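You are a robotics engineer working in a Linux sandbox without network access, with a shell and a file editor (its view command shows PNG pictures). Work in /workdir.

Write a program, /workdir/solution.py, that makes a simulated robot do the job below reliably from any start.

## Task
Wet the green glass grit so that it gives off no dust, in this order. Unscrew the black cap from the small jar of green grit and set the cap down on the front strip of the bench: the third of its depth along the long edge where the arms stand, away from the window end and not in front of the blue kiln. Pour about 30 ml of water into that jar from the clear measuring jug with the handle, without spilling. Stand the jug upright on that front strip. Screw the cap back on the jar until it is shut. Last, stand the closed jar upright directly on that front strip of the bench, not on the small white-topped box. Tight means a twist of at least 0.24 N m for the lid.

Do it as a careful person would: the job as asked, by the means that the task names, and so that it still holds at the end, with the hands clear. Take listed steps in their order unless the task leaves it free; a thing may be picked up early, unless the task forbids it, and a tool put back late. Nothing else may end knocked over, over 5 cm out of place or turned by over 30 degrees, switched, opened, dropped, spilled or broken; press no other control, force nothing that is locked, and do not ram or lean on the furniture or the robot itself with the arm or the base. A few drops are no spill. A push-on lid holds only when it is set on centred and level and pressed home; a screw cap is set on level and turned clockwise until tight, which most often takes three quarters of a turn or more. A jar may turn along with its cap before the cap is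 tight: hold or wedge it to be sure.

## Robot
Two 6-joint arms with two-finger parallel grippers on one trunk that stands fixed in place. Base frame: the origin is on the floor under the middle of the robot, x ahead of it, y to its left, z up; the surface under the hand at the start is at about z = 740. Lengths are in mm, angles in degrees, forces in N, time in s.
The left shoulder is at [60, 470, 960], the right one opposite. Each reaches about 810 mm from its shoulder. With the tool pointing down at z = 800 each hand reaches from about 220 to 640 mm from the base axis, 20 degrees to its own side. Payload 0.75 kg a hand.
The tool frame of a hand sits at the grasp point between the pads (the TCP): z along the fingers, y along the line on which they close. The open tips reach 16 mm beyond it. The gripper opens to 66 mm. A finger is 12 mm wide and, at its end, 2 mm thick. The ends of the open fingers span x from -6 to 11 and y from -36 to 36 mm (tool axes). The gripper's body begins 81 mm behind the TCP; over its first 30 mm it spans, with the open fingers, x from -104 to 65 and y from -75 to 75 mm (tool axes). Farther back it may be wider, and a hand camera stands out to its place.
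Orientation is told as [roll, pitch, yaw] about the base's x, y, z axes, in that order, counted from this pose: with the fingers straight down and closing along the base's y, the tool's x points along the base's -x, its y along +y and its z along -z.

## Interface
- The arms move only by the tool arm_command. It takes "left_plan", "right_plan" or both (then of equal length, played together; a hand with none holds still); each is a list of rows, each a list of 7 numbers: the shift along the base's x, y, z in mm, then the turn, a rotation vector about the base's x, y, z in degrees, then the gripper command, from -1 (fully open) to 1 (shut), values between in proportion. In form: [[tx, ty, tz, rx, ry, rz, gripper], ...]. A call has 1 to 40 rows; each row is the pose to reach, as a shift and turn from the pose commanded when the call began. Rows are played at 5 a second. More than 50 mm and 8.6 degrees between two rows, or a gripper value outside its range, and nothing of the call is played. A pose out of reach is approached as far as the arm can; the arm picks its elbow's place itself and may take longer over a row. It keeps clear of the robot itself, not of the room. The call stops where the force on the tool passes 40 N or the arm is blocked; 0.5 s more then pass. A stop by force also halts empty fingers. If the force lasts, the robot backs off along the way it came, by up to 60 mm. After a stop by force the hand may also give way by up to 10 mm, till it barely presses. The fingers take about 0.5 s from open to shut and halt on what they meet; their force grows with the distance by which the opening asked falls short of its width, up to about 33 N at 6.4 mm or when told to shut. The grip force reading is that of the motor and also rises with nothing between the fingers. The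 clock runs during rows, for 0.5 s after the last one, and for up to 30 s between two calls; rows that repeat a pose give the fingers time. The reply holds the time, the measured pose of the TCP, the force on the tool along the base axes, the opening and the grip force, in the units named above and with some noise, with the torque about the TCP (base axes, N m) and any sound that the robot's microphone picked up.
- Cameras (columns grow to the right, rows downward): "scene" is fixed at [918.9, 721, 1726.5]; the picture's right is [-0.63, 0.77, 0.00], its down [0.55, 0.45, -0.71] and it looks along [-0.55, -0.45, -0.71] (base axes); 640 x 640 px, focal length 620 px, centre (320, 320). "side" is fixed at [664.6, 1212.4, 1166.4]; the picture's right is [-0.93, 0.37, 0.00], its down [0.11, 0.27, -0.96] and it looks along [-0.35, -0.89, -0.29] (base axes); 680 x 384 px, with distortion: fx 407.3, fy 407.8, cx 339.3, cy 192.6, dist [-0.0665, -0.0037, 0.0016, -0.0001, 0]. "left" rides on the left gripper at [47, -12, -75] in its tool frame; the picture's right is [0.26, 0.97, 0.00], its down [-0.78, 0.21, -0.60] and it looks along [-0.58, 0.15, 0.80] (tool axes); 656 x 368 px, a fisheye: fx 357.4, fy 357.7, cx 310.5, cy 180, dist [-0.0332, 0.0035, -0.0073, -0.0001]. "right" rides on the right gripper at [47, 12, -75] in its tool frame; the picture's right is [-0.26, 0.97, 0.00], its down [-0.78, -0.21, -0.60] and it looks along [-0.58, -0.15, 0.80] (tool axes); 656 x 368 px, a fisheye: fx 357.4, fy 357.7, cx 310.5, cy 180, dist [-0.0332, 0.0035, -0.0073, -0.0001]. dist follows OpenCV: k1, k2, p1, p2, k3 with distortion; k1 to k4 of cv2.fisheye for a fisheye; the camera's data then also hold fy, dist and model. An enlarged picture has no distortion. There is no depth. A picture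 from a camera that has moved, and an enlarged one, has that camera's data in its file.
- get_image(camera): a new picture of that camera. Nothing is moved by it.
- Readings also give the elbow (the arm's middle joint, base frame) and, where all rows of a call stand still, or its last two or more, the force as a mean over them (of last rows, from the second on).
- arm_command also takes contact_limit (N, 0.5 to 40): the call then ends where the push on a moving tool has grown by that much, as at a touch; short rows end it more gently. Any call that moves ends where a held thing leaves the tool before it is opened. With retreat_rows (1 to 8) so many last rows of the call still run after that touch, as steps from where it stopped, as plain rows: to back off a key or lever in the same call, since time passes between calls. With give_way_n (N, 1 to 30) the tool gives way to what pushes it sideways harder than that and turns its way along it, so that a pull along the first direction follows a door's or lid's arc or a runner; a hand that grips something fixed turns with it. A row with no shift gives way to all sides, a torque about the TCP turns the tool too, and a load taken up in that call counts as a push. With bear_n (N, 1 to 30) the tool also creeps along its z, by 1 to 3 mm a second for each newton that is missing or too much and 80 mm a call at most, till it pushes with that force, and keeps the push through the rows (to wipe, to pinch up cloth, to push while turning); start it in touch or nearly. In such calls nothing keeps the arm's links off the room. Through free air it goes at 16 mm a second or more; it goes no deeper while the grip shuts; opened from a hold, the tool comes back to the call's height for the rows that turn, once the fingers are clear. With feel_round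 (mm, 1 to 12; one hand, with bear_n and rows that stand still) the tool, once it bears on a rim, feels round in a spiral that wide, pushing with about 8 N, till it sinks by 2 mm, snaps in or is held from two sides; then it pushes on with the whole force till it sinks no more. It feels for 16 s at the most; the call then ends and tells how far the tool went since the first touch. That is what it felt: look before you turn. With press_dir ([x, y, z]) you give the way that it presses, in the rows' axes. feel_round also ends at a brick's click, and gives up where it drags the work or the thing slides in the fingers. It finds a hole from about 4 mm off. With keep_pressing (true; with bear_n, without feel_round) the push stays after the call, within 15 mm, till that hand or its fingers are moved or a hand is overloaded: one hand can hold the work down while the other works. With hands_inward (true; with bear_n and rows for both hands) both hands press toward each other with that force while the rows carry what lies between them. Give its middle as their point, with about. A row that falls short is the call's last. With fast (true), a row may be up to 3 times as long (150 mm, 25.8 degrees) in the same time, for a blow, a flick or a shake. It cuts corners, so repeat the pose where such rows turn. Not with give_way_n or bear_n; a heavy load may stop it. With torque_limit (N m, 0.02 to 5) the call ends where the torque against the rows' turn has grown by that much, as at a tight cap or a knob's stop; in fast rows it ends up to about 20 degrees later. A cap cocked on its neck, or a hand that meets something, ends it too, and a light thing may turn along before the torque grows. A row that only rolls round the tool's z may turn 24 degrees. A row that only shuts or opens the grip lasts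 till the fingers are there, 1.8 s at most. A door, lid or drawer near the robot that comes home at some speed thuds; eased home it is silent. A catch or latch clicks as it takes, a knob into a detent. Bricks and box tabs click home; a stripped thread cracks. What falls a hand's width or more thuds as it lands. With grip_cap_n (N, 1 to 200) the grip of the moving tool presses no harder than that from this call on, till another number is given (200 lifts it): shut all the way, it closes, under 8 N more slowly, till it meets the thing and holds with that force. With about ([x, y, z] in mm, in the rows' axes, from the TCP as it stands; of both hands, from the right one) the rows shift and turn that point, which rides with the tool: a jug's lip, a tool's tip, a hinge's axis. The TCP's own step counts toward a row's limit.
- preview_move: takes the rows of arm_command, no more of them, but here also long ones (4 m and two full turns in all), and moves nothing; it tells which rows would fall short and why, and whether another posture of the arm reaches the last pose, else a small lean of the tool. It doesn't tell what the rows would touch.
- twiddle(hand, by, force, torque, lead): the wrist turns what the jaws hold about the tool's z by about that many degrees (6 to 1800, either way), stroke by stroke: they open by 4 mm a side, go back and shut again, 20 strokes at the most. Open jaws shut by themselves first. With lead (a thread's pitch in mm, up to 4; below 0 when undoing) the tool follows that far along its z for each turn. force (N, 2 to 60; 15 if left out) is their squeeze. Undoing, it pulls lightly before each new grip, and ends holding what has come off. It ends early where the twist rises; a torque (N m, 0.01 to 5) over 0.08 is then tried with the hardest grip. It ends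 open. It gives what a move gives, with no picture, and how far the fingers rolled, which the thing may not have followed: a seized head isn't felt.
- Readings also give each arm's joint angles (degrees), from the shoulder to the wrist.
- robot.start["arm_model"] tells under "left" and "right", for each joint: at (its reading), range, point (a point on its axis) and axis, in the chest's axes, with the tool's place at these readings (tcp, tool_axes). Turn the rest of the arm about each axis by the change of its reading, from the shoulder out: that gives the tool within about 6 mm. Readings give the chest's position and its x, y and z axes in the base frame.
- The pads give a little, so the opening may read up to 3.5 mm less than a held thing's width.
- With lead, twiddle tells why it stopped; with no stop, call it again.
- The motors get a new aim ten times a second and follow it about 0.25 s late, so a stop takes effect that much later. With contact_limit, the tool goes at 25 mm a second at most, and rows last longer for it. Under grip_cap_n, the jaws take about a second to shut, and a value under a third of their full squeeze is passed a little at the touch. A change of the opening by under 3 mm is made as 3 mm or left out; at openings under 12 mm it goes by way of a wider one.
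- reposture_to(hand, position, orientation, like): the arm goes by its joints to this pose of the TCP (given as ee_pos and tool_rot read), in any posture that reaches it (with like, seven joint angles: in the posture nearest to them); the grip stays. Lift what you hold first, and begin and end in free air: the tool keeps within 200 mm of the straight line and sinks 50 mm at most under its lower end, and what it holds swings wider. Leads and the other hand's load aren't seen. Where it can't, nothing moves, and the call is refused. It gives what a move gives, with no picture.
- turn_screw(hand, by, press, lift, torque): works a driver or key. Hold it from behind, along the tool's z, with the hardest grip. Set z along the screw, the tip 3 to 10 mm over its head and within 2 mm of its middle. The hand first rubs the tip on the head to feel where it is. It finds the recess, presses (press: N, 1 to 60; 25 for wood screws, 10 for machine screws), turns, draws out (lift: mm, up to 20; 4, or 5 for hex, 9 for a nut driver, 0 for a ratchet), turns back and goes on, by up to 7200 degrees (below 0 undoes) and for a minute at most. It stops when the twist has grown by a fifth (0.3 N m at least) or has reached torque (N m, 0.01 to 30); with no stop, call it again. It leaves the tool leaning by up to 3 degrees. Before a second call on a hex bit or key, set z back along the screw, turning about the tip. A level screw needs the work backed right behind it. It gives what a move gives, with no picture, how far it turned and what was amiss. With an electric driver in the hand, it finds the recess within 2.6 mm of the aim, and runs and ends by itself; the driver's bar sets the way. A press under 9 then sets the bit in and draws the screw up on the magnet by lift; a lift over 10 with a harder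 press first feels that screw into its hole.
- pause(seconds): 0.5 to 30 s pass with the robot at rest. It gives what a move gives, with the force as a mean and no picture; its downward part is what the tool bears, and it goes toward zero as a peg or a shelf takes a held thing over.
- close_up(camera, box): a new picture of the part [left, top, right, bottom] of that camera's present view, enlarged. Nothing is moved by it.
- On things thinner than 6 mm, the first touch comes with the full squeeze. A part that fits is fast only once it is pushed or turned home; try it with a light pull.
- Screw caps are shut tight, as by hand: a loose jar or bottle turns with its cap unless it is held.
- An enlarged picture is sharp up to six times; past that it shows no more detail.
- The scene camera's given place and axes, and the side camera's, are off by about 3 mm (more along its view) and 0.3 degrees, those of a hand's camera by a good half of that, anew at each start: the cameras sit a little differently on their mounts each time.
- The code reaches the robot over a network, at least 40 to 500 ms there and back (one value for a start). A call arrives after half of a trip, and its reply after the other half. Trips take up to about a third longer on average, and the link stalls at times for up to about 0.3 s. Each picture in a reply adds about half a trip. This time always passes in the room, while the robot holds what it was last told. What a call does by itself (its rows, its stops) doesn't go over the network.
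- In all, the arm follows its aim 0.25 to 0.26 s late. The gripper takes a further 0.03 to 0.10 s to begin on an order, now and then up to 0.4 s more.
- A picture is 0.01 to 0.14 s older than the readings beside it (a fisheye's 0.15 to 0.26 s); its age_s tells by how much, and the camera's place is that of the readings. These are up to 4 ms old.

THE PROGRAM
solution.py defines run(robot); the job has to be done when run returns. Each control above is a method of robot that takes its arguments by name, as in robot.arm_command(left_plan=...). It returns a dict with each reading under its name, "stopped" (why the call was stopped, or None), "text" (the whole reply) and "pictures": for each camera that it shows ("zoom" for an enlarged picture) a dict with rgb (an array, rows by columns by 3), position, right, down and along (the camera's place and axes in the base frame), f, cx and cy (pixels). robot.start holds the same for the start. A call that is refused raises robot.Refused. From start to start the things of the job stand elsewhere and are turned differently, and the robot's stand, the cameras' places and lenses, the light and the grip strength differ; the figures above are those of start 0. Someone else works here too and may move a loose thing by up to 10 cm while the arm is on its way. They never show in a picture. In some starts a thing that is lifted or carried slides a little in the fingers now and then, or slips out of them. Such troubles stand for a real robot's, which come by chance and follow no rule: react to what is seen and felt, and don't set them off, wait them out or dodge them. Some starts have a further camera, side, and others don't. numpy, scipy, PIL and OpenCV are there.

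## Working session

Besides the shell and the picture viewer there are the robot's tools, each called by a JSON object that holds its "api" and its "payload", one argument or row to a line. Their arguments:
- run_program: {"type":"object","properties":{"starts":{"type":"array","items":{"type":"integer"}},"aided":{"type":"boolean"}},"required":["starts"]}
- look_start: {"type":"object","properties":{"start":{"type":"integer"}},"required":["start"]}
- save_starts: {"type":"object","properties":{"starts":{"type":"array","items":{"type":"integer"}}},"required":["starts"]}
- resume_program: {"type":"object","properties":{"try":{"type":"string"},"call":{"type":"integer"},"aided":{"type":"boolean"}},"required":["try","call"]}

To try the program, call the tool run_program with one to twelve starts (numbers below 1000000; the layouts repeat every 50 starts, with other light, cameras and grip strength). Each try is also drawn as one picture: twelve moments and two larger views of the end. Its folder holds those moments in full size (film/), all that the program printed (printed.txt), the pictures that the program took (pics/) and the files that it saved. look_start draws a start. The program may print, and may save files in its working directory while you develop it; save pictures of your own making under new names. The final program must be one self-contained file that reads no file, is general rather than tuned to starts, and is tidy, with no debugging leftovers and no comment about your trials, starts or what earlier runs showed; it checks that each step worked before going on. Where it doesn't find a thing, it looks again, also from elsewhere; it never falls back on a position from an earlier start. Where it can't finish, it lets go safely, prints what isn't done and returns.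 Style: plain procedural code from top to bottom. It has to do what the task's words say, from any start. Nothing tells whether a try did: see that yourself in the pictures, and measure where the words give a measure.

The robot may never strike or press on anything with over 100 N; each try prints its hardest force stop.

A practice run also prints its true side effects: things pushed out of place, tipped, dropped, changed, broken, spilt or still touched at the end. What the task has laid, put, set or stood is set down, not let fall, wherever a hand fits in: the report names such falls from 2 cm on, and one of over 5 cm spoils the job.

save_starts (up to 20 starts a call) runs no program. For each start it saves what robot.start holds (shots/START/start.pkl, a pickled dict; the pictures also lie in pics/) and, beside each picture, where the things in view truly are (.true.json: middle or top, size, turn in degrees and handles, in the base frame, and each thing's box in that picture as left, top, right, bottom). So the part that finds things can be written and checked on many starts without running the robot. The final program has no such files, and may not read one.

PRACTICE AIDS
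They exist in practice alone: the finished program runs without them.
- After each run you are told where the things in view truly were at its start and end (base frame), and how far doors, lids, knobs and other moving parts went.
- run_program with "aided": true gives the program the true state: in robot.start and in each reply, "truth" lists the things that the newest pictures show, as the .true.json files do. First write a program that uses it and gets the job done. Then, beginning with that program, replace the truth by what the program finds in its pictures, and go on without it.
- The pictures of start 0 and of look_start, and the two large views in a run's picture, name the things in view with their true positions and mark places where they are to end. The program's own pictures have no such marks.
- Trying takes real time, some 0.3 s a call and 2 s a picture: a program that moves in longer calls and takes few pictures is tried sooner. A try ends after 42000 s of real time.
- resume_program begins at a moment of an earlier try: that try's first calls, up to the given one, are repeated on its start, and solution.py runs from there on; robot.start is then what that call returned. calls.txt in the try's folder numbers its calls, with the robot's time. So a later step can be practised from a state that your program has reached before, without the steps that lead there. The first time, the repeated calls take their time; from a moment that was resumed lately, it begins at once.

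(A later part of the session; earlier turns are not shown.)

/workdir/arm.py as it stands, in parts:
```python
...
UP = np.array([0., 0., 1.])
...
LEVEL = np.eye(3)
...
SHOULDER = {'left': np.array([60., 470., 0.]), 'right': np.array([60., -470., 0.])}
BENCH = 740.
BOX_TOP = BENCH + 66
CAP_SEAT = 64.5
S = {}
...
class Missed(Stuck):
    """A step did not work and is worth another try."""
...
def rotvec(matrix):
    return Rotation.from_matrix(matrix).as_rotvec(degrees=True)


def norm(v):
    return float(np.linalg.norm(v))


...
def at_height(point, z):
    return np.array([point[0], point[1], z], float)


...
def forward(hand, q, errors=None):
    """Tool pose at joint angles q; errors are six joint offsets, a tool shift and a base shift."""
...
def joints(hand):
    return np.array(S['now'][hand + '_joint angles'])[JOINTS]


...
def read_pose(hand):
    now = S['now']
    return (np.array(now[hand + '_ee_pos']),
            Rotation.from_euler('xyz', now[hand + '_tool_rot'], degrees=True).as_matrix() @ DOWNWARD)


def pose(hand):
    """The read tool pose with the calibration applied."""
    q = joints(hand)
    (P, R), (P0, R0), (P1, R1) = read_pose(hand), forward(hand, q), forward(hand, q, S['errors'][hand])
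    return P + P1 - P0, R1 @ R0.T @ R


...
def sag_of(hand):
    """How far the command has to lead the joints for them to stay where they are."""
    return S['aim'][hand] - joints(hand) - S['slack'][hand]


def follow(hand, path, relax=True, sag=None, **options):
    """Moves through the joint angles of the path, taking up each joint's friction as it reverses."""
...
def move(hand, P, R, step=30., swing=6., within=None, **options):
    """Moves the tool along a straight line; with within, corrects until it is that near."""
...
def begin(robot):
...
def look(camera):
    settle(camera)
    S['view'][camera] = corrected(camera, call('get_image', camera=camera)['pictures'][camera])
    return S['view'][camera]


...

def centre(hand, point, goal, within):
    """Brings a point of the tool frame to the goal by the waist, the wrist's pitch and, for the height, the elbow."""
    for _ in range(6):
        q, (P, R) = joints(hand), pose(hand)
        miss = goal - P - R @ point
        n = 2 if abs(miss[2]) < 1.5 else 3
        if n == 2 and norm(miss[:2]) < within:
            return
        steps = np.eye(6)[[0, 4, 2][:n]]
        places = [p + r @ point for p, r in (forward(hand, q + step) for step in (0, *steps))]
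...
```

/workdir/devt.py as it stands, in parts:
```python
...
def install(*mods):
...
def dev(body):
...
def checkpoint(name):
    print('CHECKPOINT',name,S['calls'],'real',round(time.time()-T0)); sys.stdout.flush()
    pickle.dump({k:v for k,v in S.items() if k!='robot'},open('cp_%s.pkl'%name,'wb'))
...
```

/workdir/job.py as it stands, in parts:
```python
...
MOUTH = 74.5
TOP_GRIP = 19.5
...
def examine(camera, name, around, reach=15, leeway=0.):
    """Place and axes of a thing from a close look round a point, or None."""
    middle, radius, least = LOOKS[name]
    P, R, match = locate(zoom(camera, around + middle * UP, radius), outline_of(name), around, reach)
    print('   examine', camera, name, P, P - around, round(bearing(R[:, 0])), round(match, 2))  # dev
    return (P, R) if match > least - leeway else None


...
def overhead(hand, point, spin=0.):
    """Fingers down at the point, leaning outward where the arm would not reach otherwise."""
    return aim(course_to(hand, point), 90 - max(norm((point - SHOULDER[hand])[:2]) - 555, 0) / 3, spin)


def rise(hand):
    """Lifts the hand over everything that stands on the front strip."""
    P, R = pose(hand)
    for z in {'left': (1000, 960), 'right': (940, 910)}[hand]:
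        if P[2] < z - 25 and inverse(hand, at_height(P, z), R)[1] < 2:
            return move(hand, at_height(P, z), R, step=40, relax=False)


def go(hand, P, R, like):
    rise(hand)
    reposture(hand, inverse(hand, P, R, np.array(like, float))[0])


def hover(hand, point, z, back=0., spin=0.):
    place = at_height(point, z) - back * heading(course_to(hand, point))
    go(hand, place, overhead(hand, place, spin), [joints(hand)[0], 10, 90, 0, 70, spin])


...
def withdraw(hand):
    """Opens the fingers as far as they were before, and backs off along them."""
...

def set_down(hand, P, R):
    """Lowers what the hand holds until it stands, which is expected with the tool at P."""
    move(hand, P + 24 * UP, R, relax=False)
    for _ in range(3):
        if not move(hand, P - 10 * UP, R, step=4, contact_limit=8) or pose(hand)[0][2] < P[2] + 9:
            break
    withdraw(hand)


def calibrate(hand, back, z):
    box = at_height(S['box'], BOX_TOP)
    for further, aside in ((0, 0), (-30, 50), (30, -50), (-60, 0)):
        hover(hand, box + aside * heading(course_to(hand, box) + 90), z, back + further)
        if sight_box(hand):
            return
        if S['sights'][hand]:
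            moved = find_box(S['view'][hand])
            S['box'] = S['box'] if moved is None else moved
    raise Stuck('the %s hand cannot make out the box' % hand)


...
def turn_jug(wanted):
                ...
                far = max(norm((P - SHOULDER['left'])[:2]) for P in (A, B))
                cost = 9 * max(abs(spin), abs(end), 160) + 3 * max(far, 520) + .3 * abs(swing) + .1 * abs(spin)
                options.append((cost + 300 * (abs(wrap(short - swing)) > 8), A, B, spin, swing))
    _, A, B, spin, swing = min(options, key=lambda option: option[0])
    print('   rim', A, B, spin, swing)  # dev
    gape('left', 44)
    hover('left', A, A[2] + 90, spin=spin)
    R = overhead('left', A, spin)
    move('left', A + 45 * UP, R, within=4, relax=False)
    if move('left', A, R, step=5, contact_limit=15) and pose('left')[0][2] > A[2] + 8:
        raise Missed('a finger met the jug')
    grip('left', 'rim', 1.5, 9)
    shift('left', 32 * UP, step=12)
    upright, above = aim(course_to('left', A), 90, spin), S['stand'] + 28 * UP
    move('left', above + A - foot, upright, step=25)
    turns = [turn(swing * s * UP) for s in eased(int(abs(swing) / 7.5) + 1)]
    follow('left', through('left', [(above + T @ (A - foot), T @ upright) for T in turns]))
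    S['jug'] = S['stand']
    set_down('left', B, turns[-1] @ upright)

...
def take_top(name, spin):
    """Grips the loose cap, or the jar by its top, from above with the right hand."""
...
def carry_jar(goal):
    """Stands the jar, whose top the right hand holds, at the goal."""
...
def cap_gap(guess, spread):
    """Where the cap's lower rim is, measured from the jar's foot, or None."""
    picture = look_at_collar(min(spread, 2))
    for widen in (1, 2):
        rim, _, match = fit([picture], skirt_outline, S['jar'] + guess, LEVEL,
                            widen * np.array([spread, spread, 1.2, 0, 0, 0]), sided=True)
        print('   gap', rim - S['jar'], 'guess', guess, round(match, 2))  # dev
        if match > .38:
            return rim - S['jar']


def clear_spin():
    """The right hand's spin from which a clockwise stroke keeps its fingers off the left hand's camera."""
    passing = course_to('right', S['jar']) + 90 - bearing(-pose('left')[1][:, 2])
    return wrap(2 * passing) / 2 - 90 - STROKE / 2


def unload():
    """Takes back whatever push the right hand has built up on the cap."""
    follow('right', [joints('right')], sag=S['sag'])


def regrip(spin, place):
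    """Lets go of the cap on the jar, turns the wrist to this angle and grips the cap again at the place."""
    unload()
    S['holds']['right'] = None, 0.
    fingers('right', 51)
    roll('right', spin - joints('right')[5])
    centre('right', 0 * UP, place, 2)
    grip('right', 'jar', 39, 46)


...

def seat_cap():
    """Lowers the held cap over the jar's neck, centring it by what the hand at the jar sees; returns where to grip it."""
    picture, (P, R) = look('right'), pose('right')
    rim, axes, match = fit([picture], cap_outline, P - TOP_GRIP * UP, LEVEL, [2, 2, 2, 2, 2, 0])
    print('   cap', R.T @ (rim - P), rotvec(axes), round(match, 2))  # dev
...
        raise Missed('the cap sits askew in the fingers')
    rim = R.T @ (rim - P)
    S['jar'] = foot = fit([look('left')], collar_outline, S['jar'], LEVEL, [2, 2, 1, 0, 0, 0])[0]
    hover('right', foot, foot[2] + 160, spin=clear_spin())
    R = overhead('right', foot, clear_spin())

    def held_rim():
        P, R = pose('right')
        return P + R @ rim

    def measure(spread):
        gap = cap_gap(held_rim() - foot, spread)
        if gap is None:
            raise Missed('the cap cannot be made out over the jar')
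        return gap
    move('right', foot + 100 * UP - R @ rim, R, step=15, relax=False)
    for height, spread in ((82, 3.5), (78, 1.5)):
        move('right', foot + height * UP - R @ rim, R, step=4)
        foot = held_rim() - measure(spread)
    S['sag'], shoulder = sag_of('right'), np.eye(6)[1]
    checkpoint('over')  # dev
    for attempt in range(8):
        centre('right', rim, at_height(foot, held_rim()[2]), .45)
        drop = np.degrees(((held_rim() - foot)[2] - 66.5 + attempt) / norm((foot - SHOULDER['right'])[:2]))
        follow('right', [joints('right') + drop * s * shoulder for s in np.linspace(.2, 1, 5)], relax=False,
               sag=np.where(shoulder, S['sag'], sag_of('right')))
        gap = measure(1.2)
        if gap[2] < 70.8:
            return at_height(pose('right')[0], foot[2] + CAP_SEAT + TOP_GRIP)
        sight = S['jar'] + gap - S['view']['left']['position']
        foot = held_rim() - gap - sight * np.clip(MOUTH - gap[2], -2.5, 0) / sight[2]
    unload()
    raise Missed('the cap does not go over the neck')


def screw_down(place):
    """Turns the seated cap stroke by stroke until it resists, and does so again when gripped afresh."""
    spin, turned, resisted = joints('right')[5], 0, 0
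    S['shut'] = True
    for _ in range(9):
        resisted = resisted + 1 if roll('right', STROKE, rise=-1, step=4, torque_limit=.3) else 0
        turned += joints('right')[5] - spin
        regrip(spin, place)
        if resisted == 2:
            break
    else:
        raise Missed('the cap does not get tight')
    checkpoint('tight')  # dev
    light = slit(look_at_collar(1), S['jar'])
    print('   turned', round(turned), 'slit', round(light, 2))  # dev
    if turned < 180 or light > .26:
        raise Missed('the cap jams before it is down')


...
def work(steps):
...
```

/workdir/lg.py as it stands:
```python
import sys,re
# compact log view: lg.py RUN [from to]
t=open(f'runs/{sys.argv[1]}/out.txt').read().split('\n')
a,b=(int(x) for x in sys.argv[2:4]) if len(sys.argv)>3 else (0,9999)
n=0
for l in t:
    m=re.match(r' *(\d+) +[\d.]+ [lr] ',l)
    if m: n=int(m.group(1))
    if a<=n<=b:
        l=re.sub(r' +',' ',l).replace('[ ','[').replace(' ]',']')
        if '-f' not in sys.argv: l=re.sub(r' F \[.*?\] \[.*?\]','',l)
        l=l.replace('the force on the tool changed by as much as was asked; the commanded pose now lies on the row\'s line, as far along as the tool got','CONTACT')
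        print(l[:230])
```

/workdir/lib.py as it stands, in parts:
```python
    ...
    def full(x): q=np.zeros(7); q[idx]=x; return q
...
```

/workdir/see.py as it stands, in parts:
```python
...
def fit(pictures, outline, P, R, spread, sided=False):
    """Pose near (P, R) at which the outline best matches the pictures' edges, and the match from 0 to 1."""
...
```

```bash
cd /workdir && cat > t44.py <<'E'
import sys,glob,re
for d in sorted(glob.glob('runs/%s_start*'%sys.argv[1])):
    t=open(d+'/out.txt').read().split('\n'); on=False; o=[]; nc=0
    for l in t:
        if 'CHECKPOINT picked' in l: on=True; o=[]; nc=0
        if not on: continue
        if 'centre<seat_cap' in l: nc+=1
        if l.startswith('   cap'): o.append(re.sub(r' +',' ',l))
        if l.startswith('   gap'):
            g=re.findall(r'\[(.*?)\]',l); o.append('c%d [%s] %s'%(nc,re.sub(r' +',' ',g[0]).strip(),l.split()[-1])); nc=0
        if 'roll<screw' in l or 'TROUBLE' in l: on=False; print(d[5:],' '.join(o))
E
python3 t44.py 031; python3 lg.py 031_start31 72 90 | cut -c1-170
```

```text
031_start1  cap [ 1.4 3. 19.3] [-4.2 1.1 0. ] 0.85 c0 [0.4 1.9 79.] 0.56 c0 [0.3 -1.2 74.5] 0.57 c6 [0.7 0.6 74.3] 0.56 c6 [1.6 1.7 74.1] 0.56 c6 [0.3 1. 69.4] 0.5
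031_start1  cap [-0.6 2.9 18.4] [-3.7 1.1 0. ] 0.84 c0 [0.3 3.4 79.6] 0.43 c0 [-0.2 1.7 77.9] 0.45 c6 [1. 1.9 77.9] 0.45 c6 [0.3 2.9 73.9] 0.39 c6 [-0.2 2.3 73.4] 0.43 c6 [0.1 1. 69.3] 0.52
031_start1  cap [ 0.5 3. 17.2] [-2.8 -0.1 0. ] 0.83 c0 [-0.3 3.3 82.7] 0.5 c0 [0.5 0.8 74.8] 0.55 c3 [1.5 1.3 75.1] 0.54 c6 [1.1 2.7 75.] 0.55 c6 [-0.1 2. 70.2] 0.51
031_start22  cap [-0.1 -0.3 16.9] [-2.6 0.1 0. ] 0.81 c0 [-1.3 -0.5 75.] 0.55 c0 [-0.5 -1.1 77.3] 0.54 c6 [-0.7 0.3 71.8] 0.53 c4 [0.7 0.6 73.1] 0.55 c6 [0.7 0.2 71.3] 0.54 c6 [0.2 0.3 68.2] 0.53
031_start22  cap [ 1.3 0. 18.7] [-3.3 0.9 0. ] 0.83 c0 [0.7 -0.5 79.2] 0.48 c0 [-0.6 -0.6 76.] 0.55 c3 [1.2 1.3 74.7] 0.58 c4 [2.3 1.5 74.7] 0.55 c6 [0.1 1.2 69.8] 0.51
031_start22  cap [ 0.2 -0. 18.3] [-3. 1.2 0. ] 0.82 c0 [1.6 0. 79.7] 0.5 c0 [-0.5 0.3 77.7] 0.56 c4 [0.8 0. 75.3] 0.56 c6 [-0.4 2.6 73.2] 0.49 c6 [-0.1 1.6 70.] 0.5
031_start29  cap [ 0. 0.8 19.1] [-2.3 2.5 0. ] 0.83 c0 [-2. 4.1 79.5] 0.5 c0 [-0.3 0.6 77.5] 0.5 c1 [-0.9 -0.5 74.8] 0.54 c3 [-0.5 -0. 74.9] 0.5 c2 [-0. 1.1 69.3] 0.5
031_start29  cap [ 0.2 0.3 17.1] [-2.3 0.5 0. ] 0.85 c0 [-1.4 5.6 79.7] 0.52 c0 [-0.2 0.6 76.7] 0.55 c1 [-0.1 -0.7 71.6] 0.53 c6 [0.6 1.6 70.4] 0.55
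031_start29  cap [-0.1 0.7 17.6] [-1.8 -0.1 0. ] 0.82 c0 [1.5 4.2 80.3] 0.5 c0 [-0.4 1.3 76.4] 0.54 c2 [0.2 -0.3 75.2] 0.55 c6 [1.1 0.9 75.2] 0.55 c6 [0.2 1.6 70.2] 0.54
031_start31  cap [ 1.1 -1.1 18.2] [-2.7 0.8 0. ] 0.78 c0 [5.6 -8.5 80.7] 0.34 c0 [5.6 -8.5 80.7] 0.34
031_start31  cap [ 1.2 -1.2 18.4] [-2. 0.5 0. ] 0.77 c0 [4.1 -6. 81.5] 0.4 c0 [0.1 -0.5 77.8] 0.57 c6 [-1.2 -1.3 74.5] 0.56 c6 [2. 3. 74.9] 0.56 c2 [0.5 1.3 69.9] 0.49
031_start31  cap [ 0.9 -1.4 18.9] [-2.9 1. 0. ] 0.77 c0 [4.8 -7.8 81.] 0.39 c0 [-0.9 -1. 77.3] 0.57 c1 [0.1 0.6 68.7] 0.55
031_start31  cap [ 0.7 -1. 18. ] [-3.1 1.8 0. ] 0.76 c0 [5.4 -7.6 81.] 0.38 c0 [-0.2 -0.4 77.1] 0.58 c0 [0.2 0.7 68.8] 0.54
031_start4  cap [ 1.4 -1.2 18.4] [-2.4 0.2 0. ] 0.82 c0 [-3.4 -2.1 82.7] 0.54 c0 [-0.7 -1.4 76.9] 0.54 c6 [1.5 1. 75.3] 0.5 c6 [0.8 1.9 74.9] 0.39 c2 [0.6 2.2 75.1] 0.41 c6 [0.8 1.8 73.8] 0.42 c6 [0.7 1.3 70.3] 0.46
031_start4  cap [ 0.9 -1.4 17. ] [-1.1 -0.7 0. ] 0.82 c0 [-2.1 -1.4 80.2] 0.5 c0 [-0.3 -0.5 78.2] 0.53 c2 [0.5 0.2 75.] 0.55 c6 [-0. 0.4 76.] 0.42 c6 [-0.5 1.1 72.8] 0.41 c6 [0. 1.1 69.3] 0.46
031_start4  cap [ 0.5 -1.3 17.6] [-3.3 1.2 0. ] 0.82 c0 [-1.9 -4.1 82.4] 0.5 c0 [-0.7 -1.3 76.8] 0.56 c1 [0.4 1.1 76.4] 0.53 c2 [-0.5 1.9 72.8] 0.42 c6 [0.1 1. 69.2] 0.47
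 72 126.3 l move<hold_jar [309.6 -171.2 857.9] q [73.7 49.9 78.4 42. -25.5 143.] o 65.6
 73 128.6 l move<hold_jar [325.6 -202.7 843.] q [73. 57.8 64.8 52. -21.1 131.4] o 65.6
 74 130.4 l fingers<grip [326. -203.6 844.3] q [73. 57.8 64.6 52.1 -21. 131.] o 48.6
 true jar [328, -202, 844, -91, 0]
 75 132.1 r move<rise [339.4 -367.1 938.] q [21.3 -6.4 121.9 -2.1 63.2 -121.5] o 66.0
 left [326.1 -203.6 844.4] [-2.5, 4.2, 1.4] 48.6
 76 133.3 r reposture<go [339. -365.3 846.6] q [21.8 4.3 130.2 -2.4 43.9 -122.1] o 66.0
 left [326.1 -203.7 844.4] [-1.6, 3.9, 1.1] 48.6
 77 134.3 r move<take_top [334.9 -365.3 788.1] q [22.1 14. 132.8 -2.4 32.3 -122.2] o 66.0
 left [326.2 -203.7 844.5] [-1.8, 4.3, 1.2] 48.6
 examine right cap [337.9 -365.5 741.8] [-0.4 -0.8 1.8] 0 0.72
 79 137.1 r move<take_top [337.4 -365.3 760.] q [21.8 19.4 133. -1.9 26.3 -123.3] o 66.0
 left [326.3 -203.7 844.5] [-0.8, 3.5, 0.3] 48.6
 80 138.9 r fingers<grip [337.5 -365.3 760.] q [21.7 19.4 132.9 -1.9 26.3 -123.3] o 42.5
 left [326.4 -203.7 844.5] [-1.8, 2.6, 1.1] 48.6
 81 141.8 r move<shift [336.9 -367.5 953.6] q [21.7 -8. 120.3 -2.5 66.7 -122.7] o 42.5
 left [326.5 -203.7 844.4] [-1.3, 2.8, 1.2] 48.6
 true lid [342, -371, 940, -118, 1]
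CHECKPOINT picked 81 real 204
 cap [1.1 -1.1 18.2] [-2.7 0.8 0.] 0.78
 84 144.1 r reposture<go [326.4 -210.3 962.8] q [45.4 5.7 102.2 -2.5 71.2 -122.7] o 42.5
 left [326.4 -203.9 844.4] [-1.4, 0.9, 0.2] 48.6
 true lid [333, -212, 950, -94, 1]
 85 145.8 r move<seat_cap [326.9 -204.7 922.3] q [45.7 9.3 105.7 -2.1 64.2 -122.6] o 42.5
 left [326.4 -203.9 844.3] [-1.1, 1.5, -0.3] 48.6
 true lid [334, -206, 909, -94, 1]
 86 148.0 r move<seat_cap [327.2 -206.7 907.5] q [45.7 9.8 108.1 -2.6 60.5 -122.5] o 42.5
 left [326.4 -203.9 844.2] [0.5, 1.0, 0.7] 48.6
 true lid [334, -208, 894, -94, 1]
 collar [327.4 -205. 808.2] [-0.3 0.9 0.9] 0.7
 gap [5.6 -8.5 80.7] guess [0.8 0.1 82.1] 0.34
 gap [5.6 -8.5 80.7] guess [0.8 0.1 82.1] 0.34
TROUBLE shut_jar the cap cannot be made out over the jar
 88 149.9 r move<shift [324.7 -208.4 934.9] q [45.7 7.3 105.8 -2.5 65.7 -122.5] o 42.5
 left [326.5 -203.9 844.2] [-1.9, 0.8, 0.5] 48.6
 true lid [332, -211, 922, -94, 1]
 89 152.6 r move<park_cap [342. -367.1 934.6] q [21.3 -6.3 122.5 -2.5 61.6 -122.1] o 42.5
 left [326.5 -203.9 844.1] [-0.3, 0.3, 0.1] 48.6
 true lid [347, -370, 921, -119, 1]
 90 154.8 r move<set_down [340.3 -367.5 783.9] q [21.2 14.9 132.6 -2.2 30.8 -121.5] o 42.5
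 left [326.5 -203.9 844.] [-0.3, 0.2, -0.1] 48.6
 true lid [345, -370, 770, -119, 0]
```

```bash
cd /workdir && python3 t44.py 030 | cut -c1-150; for d in runs/030_start* runs/031_start*; do echo $d $(grep -A3 "move<unscrew" $d/out.txt | grep "gap" | head -3 | tr -s ' ' | cut -c1-70); done
```

```text
030_start1  cap [-0.3 3.1 16.8] [-3.2 0.7 0. ] 0.84 c0 [-4. 0.2 76.6] 0.51 c0 [-1.1 -2. 77.] 0.53 c6 [0.3 -0.2 74.9] 0.54 c5 [-1.4 -0.2 74.8] 0.53 c1 
030_start1  cap [-0.5 3.2 18.1] [-2.3 0.4 0. ] 0.83 c0 [-2.7 -0.1 79.7] 0.49 c0 [-1.1 2. 82.3] 0.48 c6 [2.1 -0.2 77.] 0.5 c4 [-2.2 3.1 75.4] 0.51 c4 [
030_start14  cap [ 0.4 2.3 19.3] [-3.3 0.7 0. ] 0.87 c0 [-4.1 -1.8 77.7] 0.53 c0 [-2. 0.2 77.1] 0.58 c3 [0.2 -0.8 69.] 0.59
030_start16  cap [ 0.9 0.4 20.7] [-2.7 0.3 0. ] 0.84 c0 [-2.9 -3.2 76.1] 0.5 c0 [-1.5 -1. 80.6] 0.46 c4 [-0.7 -1.2 73.9] 0.56 c1 [0.6 -0.1 68.4] 0.56
030_start17  cap [-0.9 -1. 20.6] [-2. -0.1 0. ] 0.79 c0 [-5.4 -2.4 77.9] 0.55 c0 [-0.5 -1.1 76.9] 0.56 c5 [0.1 -0.7 74.7] 0.55 c4 [-0. 0.7 68.7] 0.49
030_start18  cap [ 0.6 1.1 18.4] [-3.1 1. 0. ] 0.81 c0 [-5.2 -2.8 80.8] 0.51 c0 [-1.6 -1.1 77.5] 0.56 c1 [0.2 0.3 68.2] 0.52
030_start19  cap [ 1.7 0.1 22.4] [-2.2 0.2 0. ] 0.78 c0 [0.3 3.2 82.4] 0.44 c0 [-0.8 1. 78.6] 0.49 c4 [-0. -0.4 68.9] 0.55
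030_start20  cap [ 0.7 2.1 18.2] [-3.5 1.1 0. ] 0.82 c0 [-2.7 -1. 78.7] 0.55 c0 [-2.2 -1.2 76.9] 0.55 c6 [-1.6 -0.9 70.8] 0.53
030_start21  cap [ 0.8 0.5 17.7] [-3.4 0.2 0. ] 0.78 c0 [-0.9 -0.5 79.] 0.51 c0 [0.1 -1.5 78.7] 0.52 c3 [-1.5 -0.6 73.7] 0.61 c3 [0.2 -0.3 67.5] 0.6
030_start22  cap [ 1. 0.1 18.9] [-4.1 2. 0. ] 0.82 c0 [0.4 1.5 79.3] 0.56 c0 [-0.3 1.1 76.2] 0.55 c6 [-0.8 1.1 74.5] 0.52 c4 [1.9 1. 74.1] 0.55 c6 [0.
030_start22  cap [-0.6 -0.3 19.3] [-2.3 -0.4 0. ] 0.81 c0 [0.2 1.3 78.8] 0.51 c0 [-1.6 0.3 76.9] 0.55 c6 [-1.6 -0.2 74.5] 0.56 c3 [0.4 -0.2 73.1] 0.58
030_start22  cap [ 0.5 0.1 17.8] [-2.4 -0.5 0. ] 0.82 c0 [-0.1 1.5 77.7] 0.56 c0 [-1.1 1.2 78.2] 0.56 c4 [-1. 0.7 74.7] 0.55 c5 [-0.1 0.4 68.5] 0.53
030_start7  cap [ 0.2 -0.9 21. ] [-3.6 1.3 0. ] 0.82 c0 [-3. -4.8 74.9] 0.56 c0 [-0.7 -1. 81.6] 0.46 c2 [0.2 -0.1 67.8] 0.56
runs/030_start1
runs/030_start14
runs/030_start16
runs/030_start17
runs/030_start18
runs/030_start19
runs/030_start20
runs/030_start21
runs/030_start22
runs/030_start7
runs/031_start1
runs/031_start22
runs/031_start25
runs/031_start29
runs/031_start31
runs/031_start4
```

```bash
cd /workdir && python3 - <<'E'
s=open('job.py').read()
s=s.replace("""    go(hand, place, overhead(hand, place, spin), [joints(hand)[0], 10, 90, 0, 70, spin])
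""","""    go(hand, place, overhead(hand, place, spin), [joints(hand)[0], 10, 90, 0, 70, spin if hand == 'right' else -spin])
""")
old=s[s.index("def set_down("):s.index("def calibrate(")]
new='''def lower(hand, P, R, short, **options):
    """Goes down toward P until a touch; False if it stays far short. Friction can feel like a touch, so it tries again."""
    for _ in range(3):
        if not move(hand, P, R, **options) or pose(hand)[0][2] < P[2] + short:
            return True
    return False


def set_down(hand, P, R):
    """Lowers what the hand holds until it stands, which is expected with the tool at P."""
    move(hand, P + 24 * UP, R, relax=False)
    lower(hand, P - 10 * UP, R, 19, step=4, contact_limit=8)
    withdraw(hand)


'''
s=s.replace(old,new)
s=s.replace("""    move('left', A + 45 * UP, R, within=4, relax=False)
    if move('left', A, R, step=5, contact_limit=15) and pose('left')[0][2] > A[2] + 8:
        raise Missed('a finger met the jug')
""","""    move('left', A + 50 * UP, R, within=8, relax=False)
    examine('left', 'jug', foot), examine('scene', 'jug', foot), examine('right', 'jug', foot), look('left')  # dev
    if not lower('left', A, R, 8, step=5, contact_limit=15):
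        raise Missed('a finger met the jug')
""")
s=s.replace("""        if match > .38:
            return rim - S['jar']
""","""        if match > .38:
            S['pairing'] = joints('right'), read_pose('right')[0] - rim
            return rim - S['jar']


def disagreement():
    \"\"\"How far the right arm's idea of a place on the level lay from the left one's when they last met at the jar.\"\"\"
    q, offset = S['pairing']
    return at_height(offset + forward('right', q, S['errors']['right'])[0] - forward('right', q)[0], 0)
""")
s=s.replace("""    S['jar'] = foot = fit([look('left')], collar_outline, S['jar'], LEVEL, [2, 2, 1, 0, 0, 0])[0]
""","""    S['jar'] = fit([look('left')], collar_outline, S['jar'], LEVEL, [2, 2, 1, 0, 0, 0])[0]
    foot = S['jar'] + disagreement()
    print('   disagreement', disagreement())  # dev
""")
open('job.py','w').write(s)
E
grep -n "def measure" -A12 job.py
```

```text
600:    def measure(spread):
601-        gap = cap_gap(held_rim() - foot, spread)
602-        if gap is None:
603-            raise Missed('the cap cannot be made out over the jar')
604-        return gap
605-    move('right', foot + 100 * UP - R @ rim, R, step=15, relax=False)
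606-    for height, spread in ((82, 3.5), (78, 1.5)):
607-        move('right', foot + height * UP - R @ rim, R, step=4)
608-        foot = held_rim() - measure(spread)
609-    S['sag'], shoulder = sag_of('right'), np.eye(6)[1]
610-    checkpoint('over')  # dev
611-    for attempt in range(8):
612-        centre('right', rim, at_height(foot, held_rim()[2]), .45)
```

```bash
cd /workdir && python3 - <<'E'
s=open('job.py').read()
old=s[s.index("def seat_cap():"):s.index("def screw_down(")]
new='''def held_rim():
    P, R = pose('right')
    return P + TOP_GRIP * R[:, 2]


def rim_gap(foot, spread):
    gap = cap_gap(held_rim() - foot, spread)
    if gap is None:
        raise Missed('the cap cannot be made out over the jar')
    return gap


def seat_cap():
    """Lowers the held cap over the jar's neck, centring it by what the hand at the jar sees; returns where to grip it."""
    _, axes, match = fit([look('right')], cap_outline, held_rim(), LEVEL, [2, 2, 2, 2, 2, 0])
    print('   cap', rotvec(axes), round(match, 2))  # dev
    if match < .4 or norm(rotvec(axes)[:2]) > 8:
        raise Missed('the cap sits askew in the fingers')
    S['jar'] = fit([look('left')], collar_outline, S['jar'], LEVEL, [2, 2, 1, 0, 0, 0])[0]
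    foot = S['jar'] + disagreement()
    print('   disagreement', disagreement())  # dev
    hover('right', foot, foot[2] + 160, spin=clear_spin())
    R = overhead('right', foot, clear_spin())
    move('right', foot + 100 * UP - TOP_GRIP * R[:, 2], R, step=15, relax=False)
    for height, spread in ((82, 3.5), (78, 1.5)):
        move('right', foot + height * UP - TOP_GRIP * R[:, 2], R, step=4)
        foot = held_rim() - rim_gap(foot, spread)
    S['sag'], shoulder = sag_of('right'), np.eye(6)[1]
    checkpoint('over')  # dev
    for attempt in range(8):
        centre('right', TOP_GRIP, at_height(foot, held_rim()[2]), .45)
        drop = np.degrees(((held_rim() - foot)[2] - 66.5 + attempt) / norm((foot - SHOULDER['right'])[:2]))
        follow('right', [joints('right') + drop * s * shoulder for s in np.linspace(.2, 1, 5)], relax=False,
               sag=np.where(shoulder, S['sag'], sag_of('right')))
        gap = rim_gap(foot, 1.2)
        if gap[2] < 70.8:
            return at_height(pose('right')[0], foot[2] + CAP_SEAT + TOP_GRIP)
        sight = S['jar'] + gap - S['view']['left']['position']
        foot = held_rim() - gap - sight * np.clip(MOUTH - gap[2], -2.5, 0) / sight[2]
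    unload()
    raise Missed('the cap does not go over the neck')


'''
s=s.replace(old,new)
s=s.replace("centre('right', 0 * UP, place, 2)","centre('right', 0, place, 2)")
open('job.py','w').write(s)
s=open('arm.py').read()
old=s[s.index("def centre("):]
new='''def centre(hand, beyond, goal, within):
    """Brings the point so far beyond the grasp point to the goal by the waist, the wrist's pitch and, for the height, the elbow."""
    for _ in range(6):
        q, (P, R) = joints(hand), pose(hand)
        miss = goal - P - beyond * R[:, 2]
        n = 2 if abs(miss[2]) < 1.5 else 3
        if n == 2 and norm(miss[:2]) < within:
            return
        steps = np.eye(6)[[0, 4, 2][:n]]
        places = [p + beyond * r[:, 2] for p, r in (forward(hand, q + step) for step in (0, *steps))]
        follow(hand, [q + np.linalg.solve((places[1:] - places[0])[:, :n].T, miss[:n]) @ steps], relax=False)
'''
s=s.replace(old,new)
open('arm.py','w').write(s)
E
cat > solution.py <<'E'
import sys,os; sys.path.insert(0,'/workdir')
import numpy as np
import arm, see, job, devt
from job import S, at_height, BENCH, BOX_TOP
def displace_jar(by,z):
    def displace():
        old=S['jar'].copy(); job.find('right','jar'); job.take_top('jar',0); job.carry_jar(at_height(S['jar']+by,z)); S['jar']=old
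        job.rise('right')
    return displace
def displace_cap():
    S['cap']=S['cap']+[-50,-70,0]
def wrong_jug(times):
    raw=job.find; n=[0]
    def find(hand,name,*a):
        r=raw(hand,name,*a)
        if name=='jug':
            n[0]+=1
            if n[0] in times: S['jug']=S['jug']+times[n[0]]; print('DISPLACED jug')
        return r
    job.find=find
def wrong_take():
    raw=job.take_jug; n=[0]
    def take():
        n[0]+=1
        if n[0]==1: S['jug']=S['jug']+[-40,60,0]; print('DISPLACED jug')
        raw()
    job.take_jug=take
def body():
    st={f.__name__:(f,w) for f,w in job.STEPS}
    jug=S['truth']['measuring jug']['centre'][:2]
    near=lambda x,y: np.hypot(jug[0]-x,jug[1]-y)<4
    dry=['survey','ready_jug','open_jar','shut_jar','stand_jar']; full=list(st)
    st['corner']=(displace_jar(np.array([20,-50,0]),BOX_TOP),''); st['bench']=(displace_jar(np.array([-95,20,0]),BENCH),'')
    st['side']=(displace_jar(np.array([-10,50,0]),BOX_TOP),''); st['cap']=(displace_cap,'')
    plan=dry
    if near(463,-17): wrong_jug({1:np.array([-30,60,0])})
    if near(318,41): plan=dry[:2]+['corner']+dry[2:]
    if near(416,160): plan=dry[:2]+['bench']+dry[2:]
    if near(340,66): plan=full[:3]+['side','cap']+full[3:]
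    if near(419,231): plan=full; wrong_take()
    job.work([st[n] for n in plan])
def run(robot):
    arm.begin(robot); devt.install(see,job); devt.dev(body)
E
python3 -c "import solution"
```

```text
(no output)
```

{"api": "run_program", "payload": {
  "starts": [25,4,31,2,5,8],
  "aided": true
}}

```text
start 25: the program ran to its end; ended at 262 s after 142 calls; force stops 0; side effects: none; picture: runs/032_start25/film.png
truly, at the start (base frame, mm): green frit jar middle [430.0, -200.0, 842.0], turned -90.0 degrees; lid middle [430.0, -200.0, 876.0], turned -90.0 degrees; bench front strip top [450.0, 100.0, 740.0], turned -90.0 degrees; measuring jug middle [459.0, 2.0, 812.0], turned -102.0 degrees; dark lens box middle [430.0, -200.0, 773.0], turned -90.0 degrees; lid middle [685.0, -195.0, 810.0], turned -90.0 degrees; ultraviolet lamp slider middle [605.0, -79.0, 769.0], slid to -0.0 (shut 0.0, open 8.0); ultraviolet hand lamp middle [605.0, -77.0, 754.0], turned -90.0 degrees
truly, at the end (base frame, mm): green frit jar middle [443.0, -366.0, 776.0], turned -113.0 degrees; lid middle [443.0, -366.0, 810.0], turned -34.0 degrees; bench front strip top [450.0, 100.0, 740.0], turned -90.0 degrees; measuring jug middle [499.0, 218.0, 812.0], turned 65.0 degrees; dark lens box middle [430.0, -200.0, 773.0], turned -90.0 degrees; ultraviolet lamp slider middle [605.0, -79.0, 769.0], slid to -0.0 (shut 0.0, open 8.0); ultraviolet hand lamp middle [605.0, -77.0, 754.0], turned -90.0 degrees; lid middle [685.0, -195.0, 810.0], turned -90.0 degrees; lid middle [700.0, -130.0, 810.0], turned -90.0 degrees; coral frit jar middle [685.0, -195.0, 776.0], turned -90.0 degrees; quench jar middle [675.0, -280.0, 790.0], turned -90.0 degrees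; cobalt frit jar middle [700.0, -130.0, 776.0], turned -90.0 degrees; scrap glass tin middle [650.0, -385.0, 770.0], turned -90.0 degrees; frit dish middle [735.0, -45.0, 753.0], turned -90.0 degrees; white rod end middle [674.0, -385.0, 747.0], turned -76.0 degrees
truly, parts that move: ultraviolet lamp slider slides from 0 (shut) to 8 (open) mm: -0 at the start, -0 to -0 on the way, -0 at the end; lighter button slides from 0 (shut) to 6 (open) mm: -0 at the start, -0 to -0 on the way, -0 at the end; tweezer arm turns from 0 (shut) to 5 (open) degrees: -0 at the start, -0 to -0 on the way, -0 at the end; kiln door turns from 0 (shut) to 92 (open) degrees: 0 at the start, 0 to 0 on the way, 0 at the end; kiln rod flap turns from 0 (shut) to 120 (open) degrees: -0 at the start, -0 to -0 on the way, -0 at the end; top drawer slides from 0 (shut) to 290 (open) mm: 0 at the start, 0 to 0 on the way, 0 at the end

start 4: the program ran to its end; ended at 269 s after 175 calls; force stops 0; side effects: none; picture: runs/032_start4/film.png
truly, at the start (base frame, mm): green frit jar middle [430.0, -200.0, 842.0], turned -90.0 degrees; lid middle [430.0, -200.0, 876.0], turned -90.0 degrees; bench front strip top [450.0, 100.0, 740.0], turned -90.0 degrees; measuring jug middle [463.0, -17.0, 812.0], turned 9.0 degrees; dark lens box middle [430.0, -200.0, 773.0], turned -90.0 degrees
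truly, at the end (base frame, mm): green frit jar middle [433.0, -372.0, 776.0], turned -105.0 degrees; lid middle [433.0, -372.0, 810.0], turned -8.0 degrees; bench front strip top [450.0, 100.0, 740.0], turned -90.0 degrees; measuring jug middle [479.0, 227.0, 812.0], turned 78.0 degrees; dark lens box middle [430.0, -199.0, 773.0], turned -90.0 degrees; ultraviolet lamp slider middle [605.0, -79.0, 769.0], slid to -0.0 (shut 0.0, open 8.0); ultraviolet hand lamp middle [605.0, -77.0, 754.0], turned -90.0 degrees; lid middle [685.0, -195.0, 810.0], turned -90.0 degrees; lid middle [700.0, -130.0, 810.0], turned -90.0 degrees; coral frit jar middle [685.0, -195.0, 776.0], turned -90.0 degrees; quench jar middle [675.0, -280.0, 790.0], turned -90.0 degrees; cobalt frit jar middle [700.0, -130.0, 776.0], turned -90.0 degrees; scrap glass tin middle [650.0, -385.0, 770.0], turned -90.0 degrees; frit dish middle [735.0, -45.0, 753.0], turned -90.0 degrees; white rod end middle [674.0, -385.0, 747.0], turned -76.0 degrees
truly, parts that move: ultraviolet lamp slider slides from 0 (shut) to 8 (open) mm: -0 at the start, -0 to -0 on the way, -0 at the end; lighter button slides from 0 (shut) to 6 (open) mm: -0 at the start, -0 to -0 on the way, -0 at the end; tweezer arm turns from 0 (shut) to 5 (open) degrees: -0 at the start, -0 to -0 on the way, -0 at the end; kiln door turns from 0 (shut) to 92 (open) degrees: 0 at the start, 0 to 0 on the way, 0 at the end; kiln rod flap turns from 0 (shut) to 120 (open) degrees: -0 at the start, -0 to -0 on the way, -0 at the end; top drawer slides from 0 (shut) to 290 (open) mm: 0 at the start, 0 to 0 on the way, 0 at the end

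start 31: the program ran to its end; ended at 291 s after 176 calls; force stops 0; side effects: none; picture: runs/032_start31/film.png
truly, at the start (base frame, mm): green frit jar middle [330.0, -200.0, 842.0], turned -90.0 degrees; lid middle [330.0, -200.0, 876.0], turned -90.0 degrees; bench front strip top [350.0, 100.0, 740.0], turned -90.0 degrees; measuring jug middle [318.0, 41.0, 812.0], turned -99.0 degrees; dark lens box middle [330.0, -200.0, 773.0], turned -90.0 degrees; ultraviolet lamp slider middle [505.0, -79.0, 769.0], slid to -0.0 (shut 0.0, open 8.0); lighter button middle [505.0, 187.0, 761.0], slid to -0.0 (shut 0.0, open 6.0); ultraviolet hand lamp middle [505.0, -77.0, 754.0], turned -90.0 degrees; spark lighter middle [505.0, 158.0, 750.0], turned -90.0 degrees; lid middle [585.0, -195.0, 810.0], turned -90.0 degrees; glass mashing tweezers middle [550.0, 175.0, 748.0], turned -90.0 degrees; quench jar middle [575.0, -280.0, 790.0], turned -90.0 degrees; tweezer arm middle [562.0, 153.0, 748.0], turned to -0.0 degrees (shut 0.0, open 5.0)
truly, at the end (base frame, mm): green frit jar middle [339.0, -372.0, 776.0], turned -120.0 degrees; lid middle [339.0, -372.0, 810.0], turned -31.0 degrees; bench front strip top [350.0, 100.0, 740.0], turned -90.0 degrees; measuring jug middle [387.0, 109.0, 812.0], turned 50.0 degrees; dark lens box middle [330.0, -200.0, 773.0], turned -90.0 degrees; ultraviolet lamp slider middle [505.0, -79.0, 769.0], slid to -0.0 (shut 0.0, open 8.0); ultraviolet hand lamp middle [505.0, -77.0, 754.0], turned -90.0 degrees; lid middle [585.0, -195.0, 810.0], turned -90.0 degrees; lid middle [600.0, -130.0, 810.0], turned -90.0 degrees; coral frit jar middle [585.0, -195.0, 776.0], turned -90.0 degrees; quench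 jar middle [575.0, -280.0, 790.0], turned -90.0 degrees; cobalt frit jar middle [600.0, -130.0, 776.0], turned -90.0 degrees; cobalt rod end middle [526.0, -385.0, 747.0], turned -100.0 degrees; scrap glass tin middle [550.0, -385.0, 770.0], turned -90.0 degrees; frit dish middle [635.0, -45.0, 753.0], turned -90.0 degrees; white rod end middle [574.0, -385.0, 747.0], turned -76.0 degrees
truly, parts that move: ultraviolet lamp slider slides from 0 (shut) to 8 (open) mm: -0 at the start, -0 to -0 on the way, -0 at the end; lighter button slides from 0 (shut) to 6 (open) mm: -0 at the start, -0 to -0 on the way, -0 at the end; tweezer arm turns from 0 (shut) to 5 (open) degrees: -0 at the start, -0 to -0 on the way, -0 at the end; kiln door turns from 0 (shut) to 92 (open) degrees: 0 at the start, 0 to 0 on the way, 0 at the end; kiln rod flap turns from 0 (shut) to 120 (open) degrees: -0 at the start, -0 to -0 on the way, -0 at the end; top drawer slides from 0 (shut) to 290 (open) mm: 0 at the start, 0 to 0 on the way, 0 at the end

start 2: the program ran to its end; ended at 74 s after 48 calls; force stops 0; side effects: none; picture: runs/032_start2/film.png
truly, at the start (base frame, mm): green frit jar middle [380.0, -150.0, 842.0], turned -90.0 degrees; lid middle [380.0, -150.0, 876.0], turned -90.0 degrees; bench front strip top [400.0, 150.0, 740.0], turned -90.0 degrees; measuring jug middle [416.0, 160.0, 812.0], turned 103.0 degrees; dark lens box middle [380.0, -150.0, 773.0], turned -90.0 degrees; ultraviolet lamp slider middle [555.0, -29.0, 769.0], slid to -0.0 (shut 0.0, open 8.0); lid middle [635.0, -145.0, 810.0], turned -90.0 degrees; ultraviolet hand lamp middle [555.0, -27.0, 754.0], turned -90.0 degrees; quench jar middle [625.0, -230.0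, 790.0], turned -90.0 degrees; lid middle [650.0, -80.0, 810.0], turned -90.0 degrees
truly, at the end (base frame, mm): green frit jar middle [284.0, -129.0, 776.0], turned -78.0 degrees; lid middle [284.0, -129.0, 810.0], turned -78.0 degrees; bench front strip top [400.0, 150.0, 740.0], turned -90.0 degrees; measuring jug middle [428.0, 168.0, 812.0], turned 65.0 degrees; dark lens box middle [380.0, -150.0, 773.0], turned -90.0 degrees; lighter button middle [555.0, 237.0, 761.0], slid to -0.0 (shut 0.0, open 6.0); spark lighter middle [555.0, 208.0, 750.0], turned -90.0 degrees; cobalt rod end middle [576.0, -335.0, 747.0], turned -100.0 degrees; scrap glass tin middle [600.0, -335.0, 770.0], turned -90.0 degrees; sea green rod end middle [592.0, -335.0, 747.0], turned -92.0 degrees; coral base on its handle middle [574.0, 541.0, 767.0], turned -90.0 degrees; quench jar middle [625.0, -230.0, 790.0], turned -90.0 degrees; coral rod end middle [608.0, -335.0, 747.0], turned -84.0 degrees; glass mashing tweezers middle [600.0, 225.0, 748.0], turned -90.0 degrees; lid middle [635.0, -145.0, 810.0], turned -90.0 degrees; white rod end middle [624.0, -335.0, 747.0], turned -76.0 degrees
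truly, parts that move: ultraviolet lamp slider slides from 0 (shut) to 8 (open) mm: -0 at the start, -0 to -0 on the way, -0 at the end; lighter button slides from 0 (shut) to 6 (open) mm: -0 at the start, -0 to -0 on the way, -0 at the end; tweezer arm turns from 0 (shut) to 5 (open) degrees: -0 at the start, -0 to -0 on the way, -0 at the end

start 5: the program ran to its end; ended at 456 s after 282 calls; force stops 0; side effects: none; picture: runs/032_start5/film.png
truly, at the start (base frame, mm): green frit jar middle [330.0, -150.0, 842.0], turned -90.0 degrees; lid middle [330.0, -150.0, 876.0], turned -90.0 degrees; bench front strip top [350.0, 150.0, 740.0], turned -90.0 degrees; measuring jug middle [340.0, 66.0, 812.0], turned 116.0 degrees; dark lens box middle [330.0, -150.0, 773.0], turned -90.0 degrees; lid middle [585.0, -145.0, 810.0], turned -90.0 degrees; quench jar middle [575.0, -230.0, 790.0], turned -90.0 degrees; ultraviolet lamp slider middle [505.0, -29.0, 769.0], slid to -0.0 (shut 0.0, open 8.0); scrap glass tin middle [550.0, -335.0, 770.0], turned -90.0 degrees; lid middle [600.0, -80.0, 810.0], turned -90.0 degrees; ultraviolet hand lamp middle [505.0, -27.0, 754.0], turned -90.0 degrees; coral frit jar middle [585.0, -145.0, 776.0], turned -90.0 degrees; coral rod end middle [558.0, -335.0, 747.0], turned -84.0 degrees; white rod end middle [574.0, -335.0, 747.0], turned -76.0 degrees; lighter button middle [505.0, 237.0, 761.0], slid to -0.0 (shut 0.0, open 6.0); cobalt frit jar middle [600.0, -80.0, 776.0], turned -90.0 degrees
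truly, at the end (base frame, mm): green frit jar middle [336.0, -312.0, 776.0], turned -97.0 degrees; lid middle [336.0, -312.0, 810.0], turned -91.0 degrees; bench front strip top [350.0, 150.0, 740.0], turned -90.0 degrees; measuring jug middle [385.0, 129.0, 812.0], turned 60.0 degrees; dark lens box middle [330.0, -150.0, 773.0], turned -90.0 degrees; ultraviolet hand lamp middle [505.0, -27.0, 754.0], turned -90.0 degrees; lid middle [585.0, -145.0, 810.0], turned -90.0 degrees; lid middle [600.0, -80.0, 810.0], turned -90.0 degrees; coral frit jar middle [585.0, -145.0, 776.0], turned -90.0 degrees; quench jar middle [575.0, -230.0, 790.0], turned -90.0 degrees; cobalt frit jar middle [600.0, -80.0, 776.0], turned -90.0 degrees; scrap glass tin middle [550.0, -335.0, 770.0], turned -90.0 degrees; frit dish middle [635.0, 5.0, 753.0], turned -90.0 degrees; white rod end middle [574.0, -335.0, 747.0], turned -76.0 degrees
truly, parts that move: ultraviolet lamp slider slides from 0 (shut) to 8 (open) mm: -0 at the start, -0 to -0 on the way, -0 at the end; lighter button slides from 0 (shut) to 6 (open) mm: -0 at the start, -0 to -0 on the way, -0 at the end; tweezer arm turns from 0 (shut) to 5 (open) degrees: -0 at the start, -0 to -0 on the way, -0 at the end; kiln rod flap turns from 0 (shut) to 120 (open) degrees: -0 at the start, -0 to -0 on the way, -0 at the end; kiln door turns from 0 (shut) to 92 (open) degrees: 0 at the start, 0 to 0 on the way, 0 at the end; top drawer slides from 0 (shut) to 290 (open) mm: 0 at the start, 0 to 0 on the way, 0 at the end

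start 8: the program ran to its end; ended at 177 s after 83 calls; force stops 0; side effects: none; picture: runs/032_start8/film.png
truly, at the start (base frame, mm): green frit jar middle [380.0, -100.0, 842.0], turned -90.0 degrees; lid middle [380.0, -100.0, 876.0], turned -90.0 degrees; bench front strip top [400.0, 200.0, 740.0], turned -90.0 degrees; measuring jug middle [419.0, 231.0, 812.0], turned -172.0 degrees; dark lens box middle [380.0, -100.0, 773.0], turned -90.0 degrees; ultraviolet hand lamp middle [555.0, 23.0, 754.0], turned -90.0 degrees
truly, at the end (base frame, mm): green frit jar middle [381.0, -100.0, 842.0], turned -90.0 degrees; lid middle [388.0, -268.0, 746.0], turned -113.0 degrees; bench front strip top [400.0, 200.0, 740.0], turned -90.0 degrees; measuring jug middle [441.0, 179.0, 812.0], turned 62.0 degrees; lighter button middle [555.0, 287.0, 761.0], slid to -0.0 (shut 0.0, open 6.0); spark lighter middle [555.0, 257.0, 750.0], turned -90.0 degrees; glass mashing tweezers middle [600.0, 275.0, 748.0], turned -90.0 degrees; tweezer arm middle [612.0, 253.0, 748.0], turned to -0.0 degrees (shut 0.0, open 5.0); tungsten pick middle [645.0, 290.0, 747.0], turned -90.0 degrees; dark lens box middle [380.0, -100.0, 773.0], turned -90.0 degrees; cobalt rod end middle [576.0, -285.0, 747.0], turned -100.0 degrees; scrap glass tin middle [600.0, -285.0, 770.0], turned -90.0 degrees; coral base on its handle middle [574.0, 591.0, 767.0], turned -90.0 degrees; sea green rod end middle [592.0, -285.0, 747.0], turned -92.0 degrees; quench jar middle [625.0, -180.0, 790.0], turned -90.0 degrees; coral rod end middle [608.0, -285.0, 747.0], turned -84.0 degrees
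truly, parts that move: lighter button slides from 0 (shut) to 6 (open) mm: -0 at the start, -0 to -0 on the way, -0 at the end; ultraviolet lamp slider slides from 0 (shut) to 8 (open) mm: -0 at the start, -0 to -0 on the way, -0 at the end; tweezer arm turns from 0 (shut) to 5 (open) degrees: -0 at the start, -0 to -0 on the way, -0 at the end; kiln door turns from 0 (shut) to 92 (open) degrees: 0 at the start, 0 to 0 on the way, 0 at the end; kiln rod flap turns from 0 (shut) to 120 (open) degrees: -0 at the start, -0 to -0 on the way, -0 at the end; top drawer slides from 0 (shut) to 290 (open) mm: 0 at the start, 0 to 0 on the way, 0 at the end
Traceback (most recent call last):
  File "solution.py", line 26, in take
    raw()
    ~~~^^
  File "/workdir/job.py", line 375, in take_jug
    raise Missed('the jug was not where it had been seen')
arm.Missed: the jug was not where it had been seen

During handling of the above exception, another exception occurred:

Traceback (most recent call last):
  File "/workdir/job.py", line 94, in withdraw
    move(hand, P - 65 * R[:, 2] + 10 * UP, R, step=22)
    ~~~~^^^^^^^^^^^^^^^^^^^^^^^^^^^^^^^^^^^^^^^^^^^^^^
  File "/workdir/arm.py", line 192, in move
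    raise Stuck('the %s arm cannot reach %s' % (hand, np.round(P)))
arm.Stuck: the left arm cannot reach [346. 356. 857.]
```

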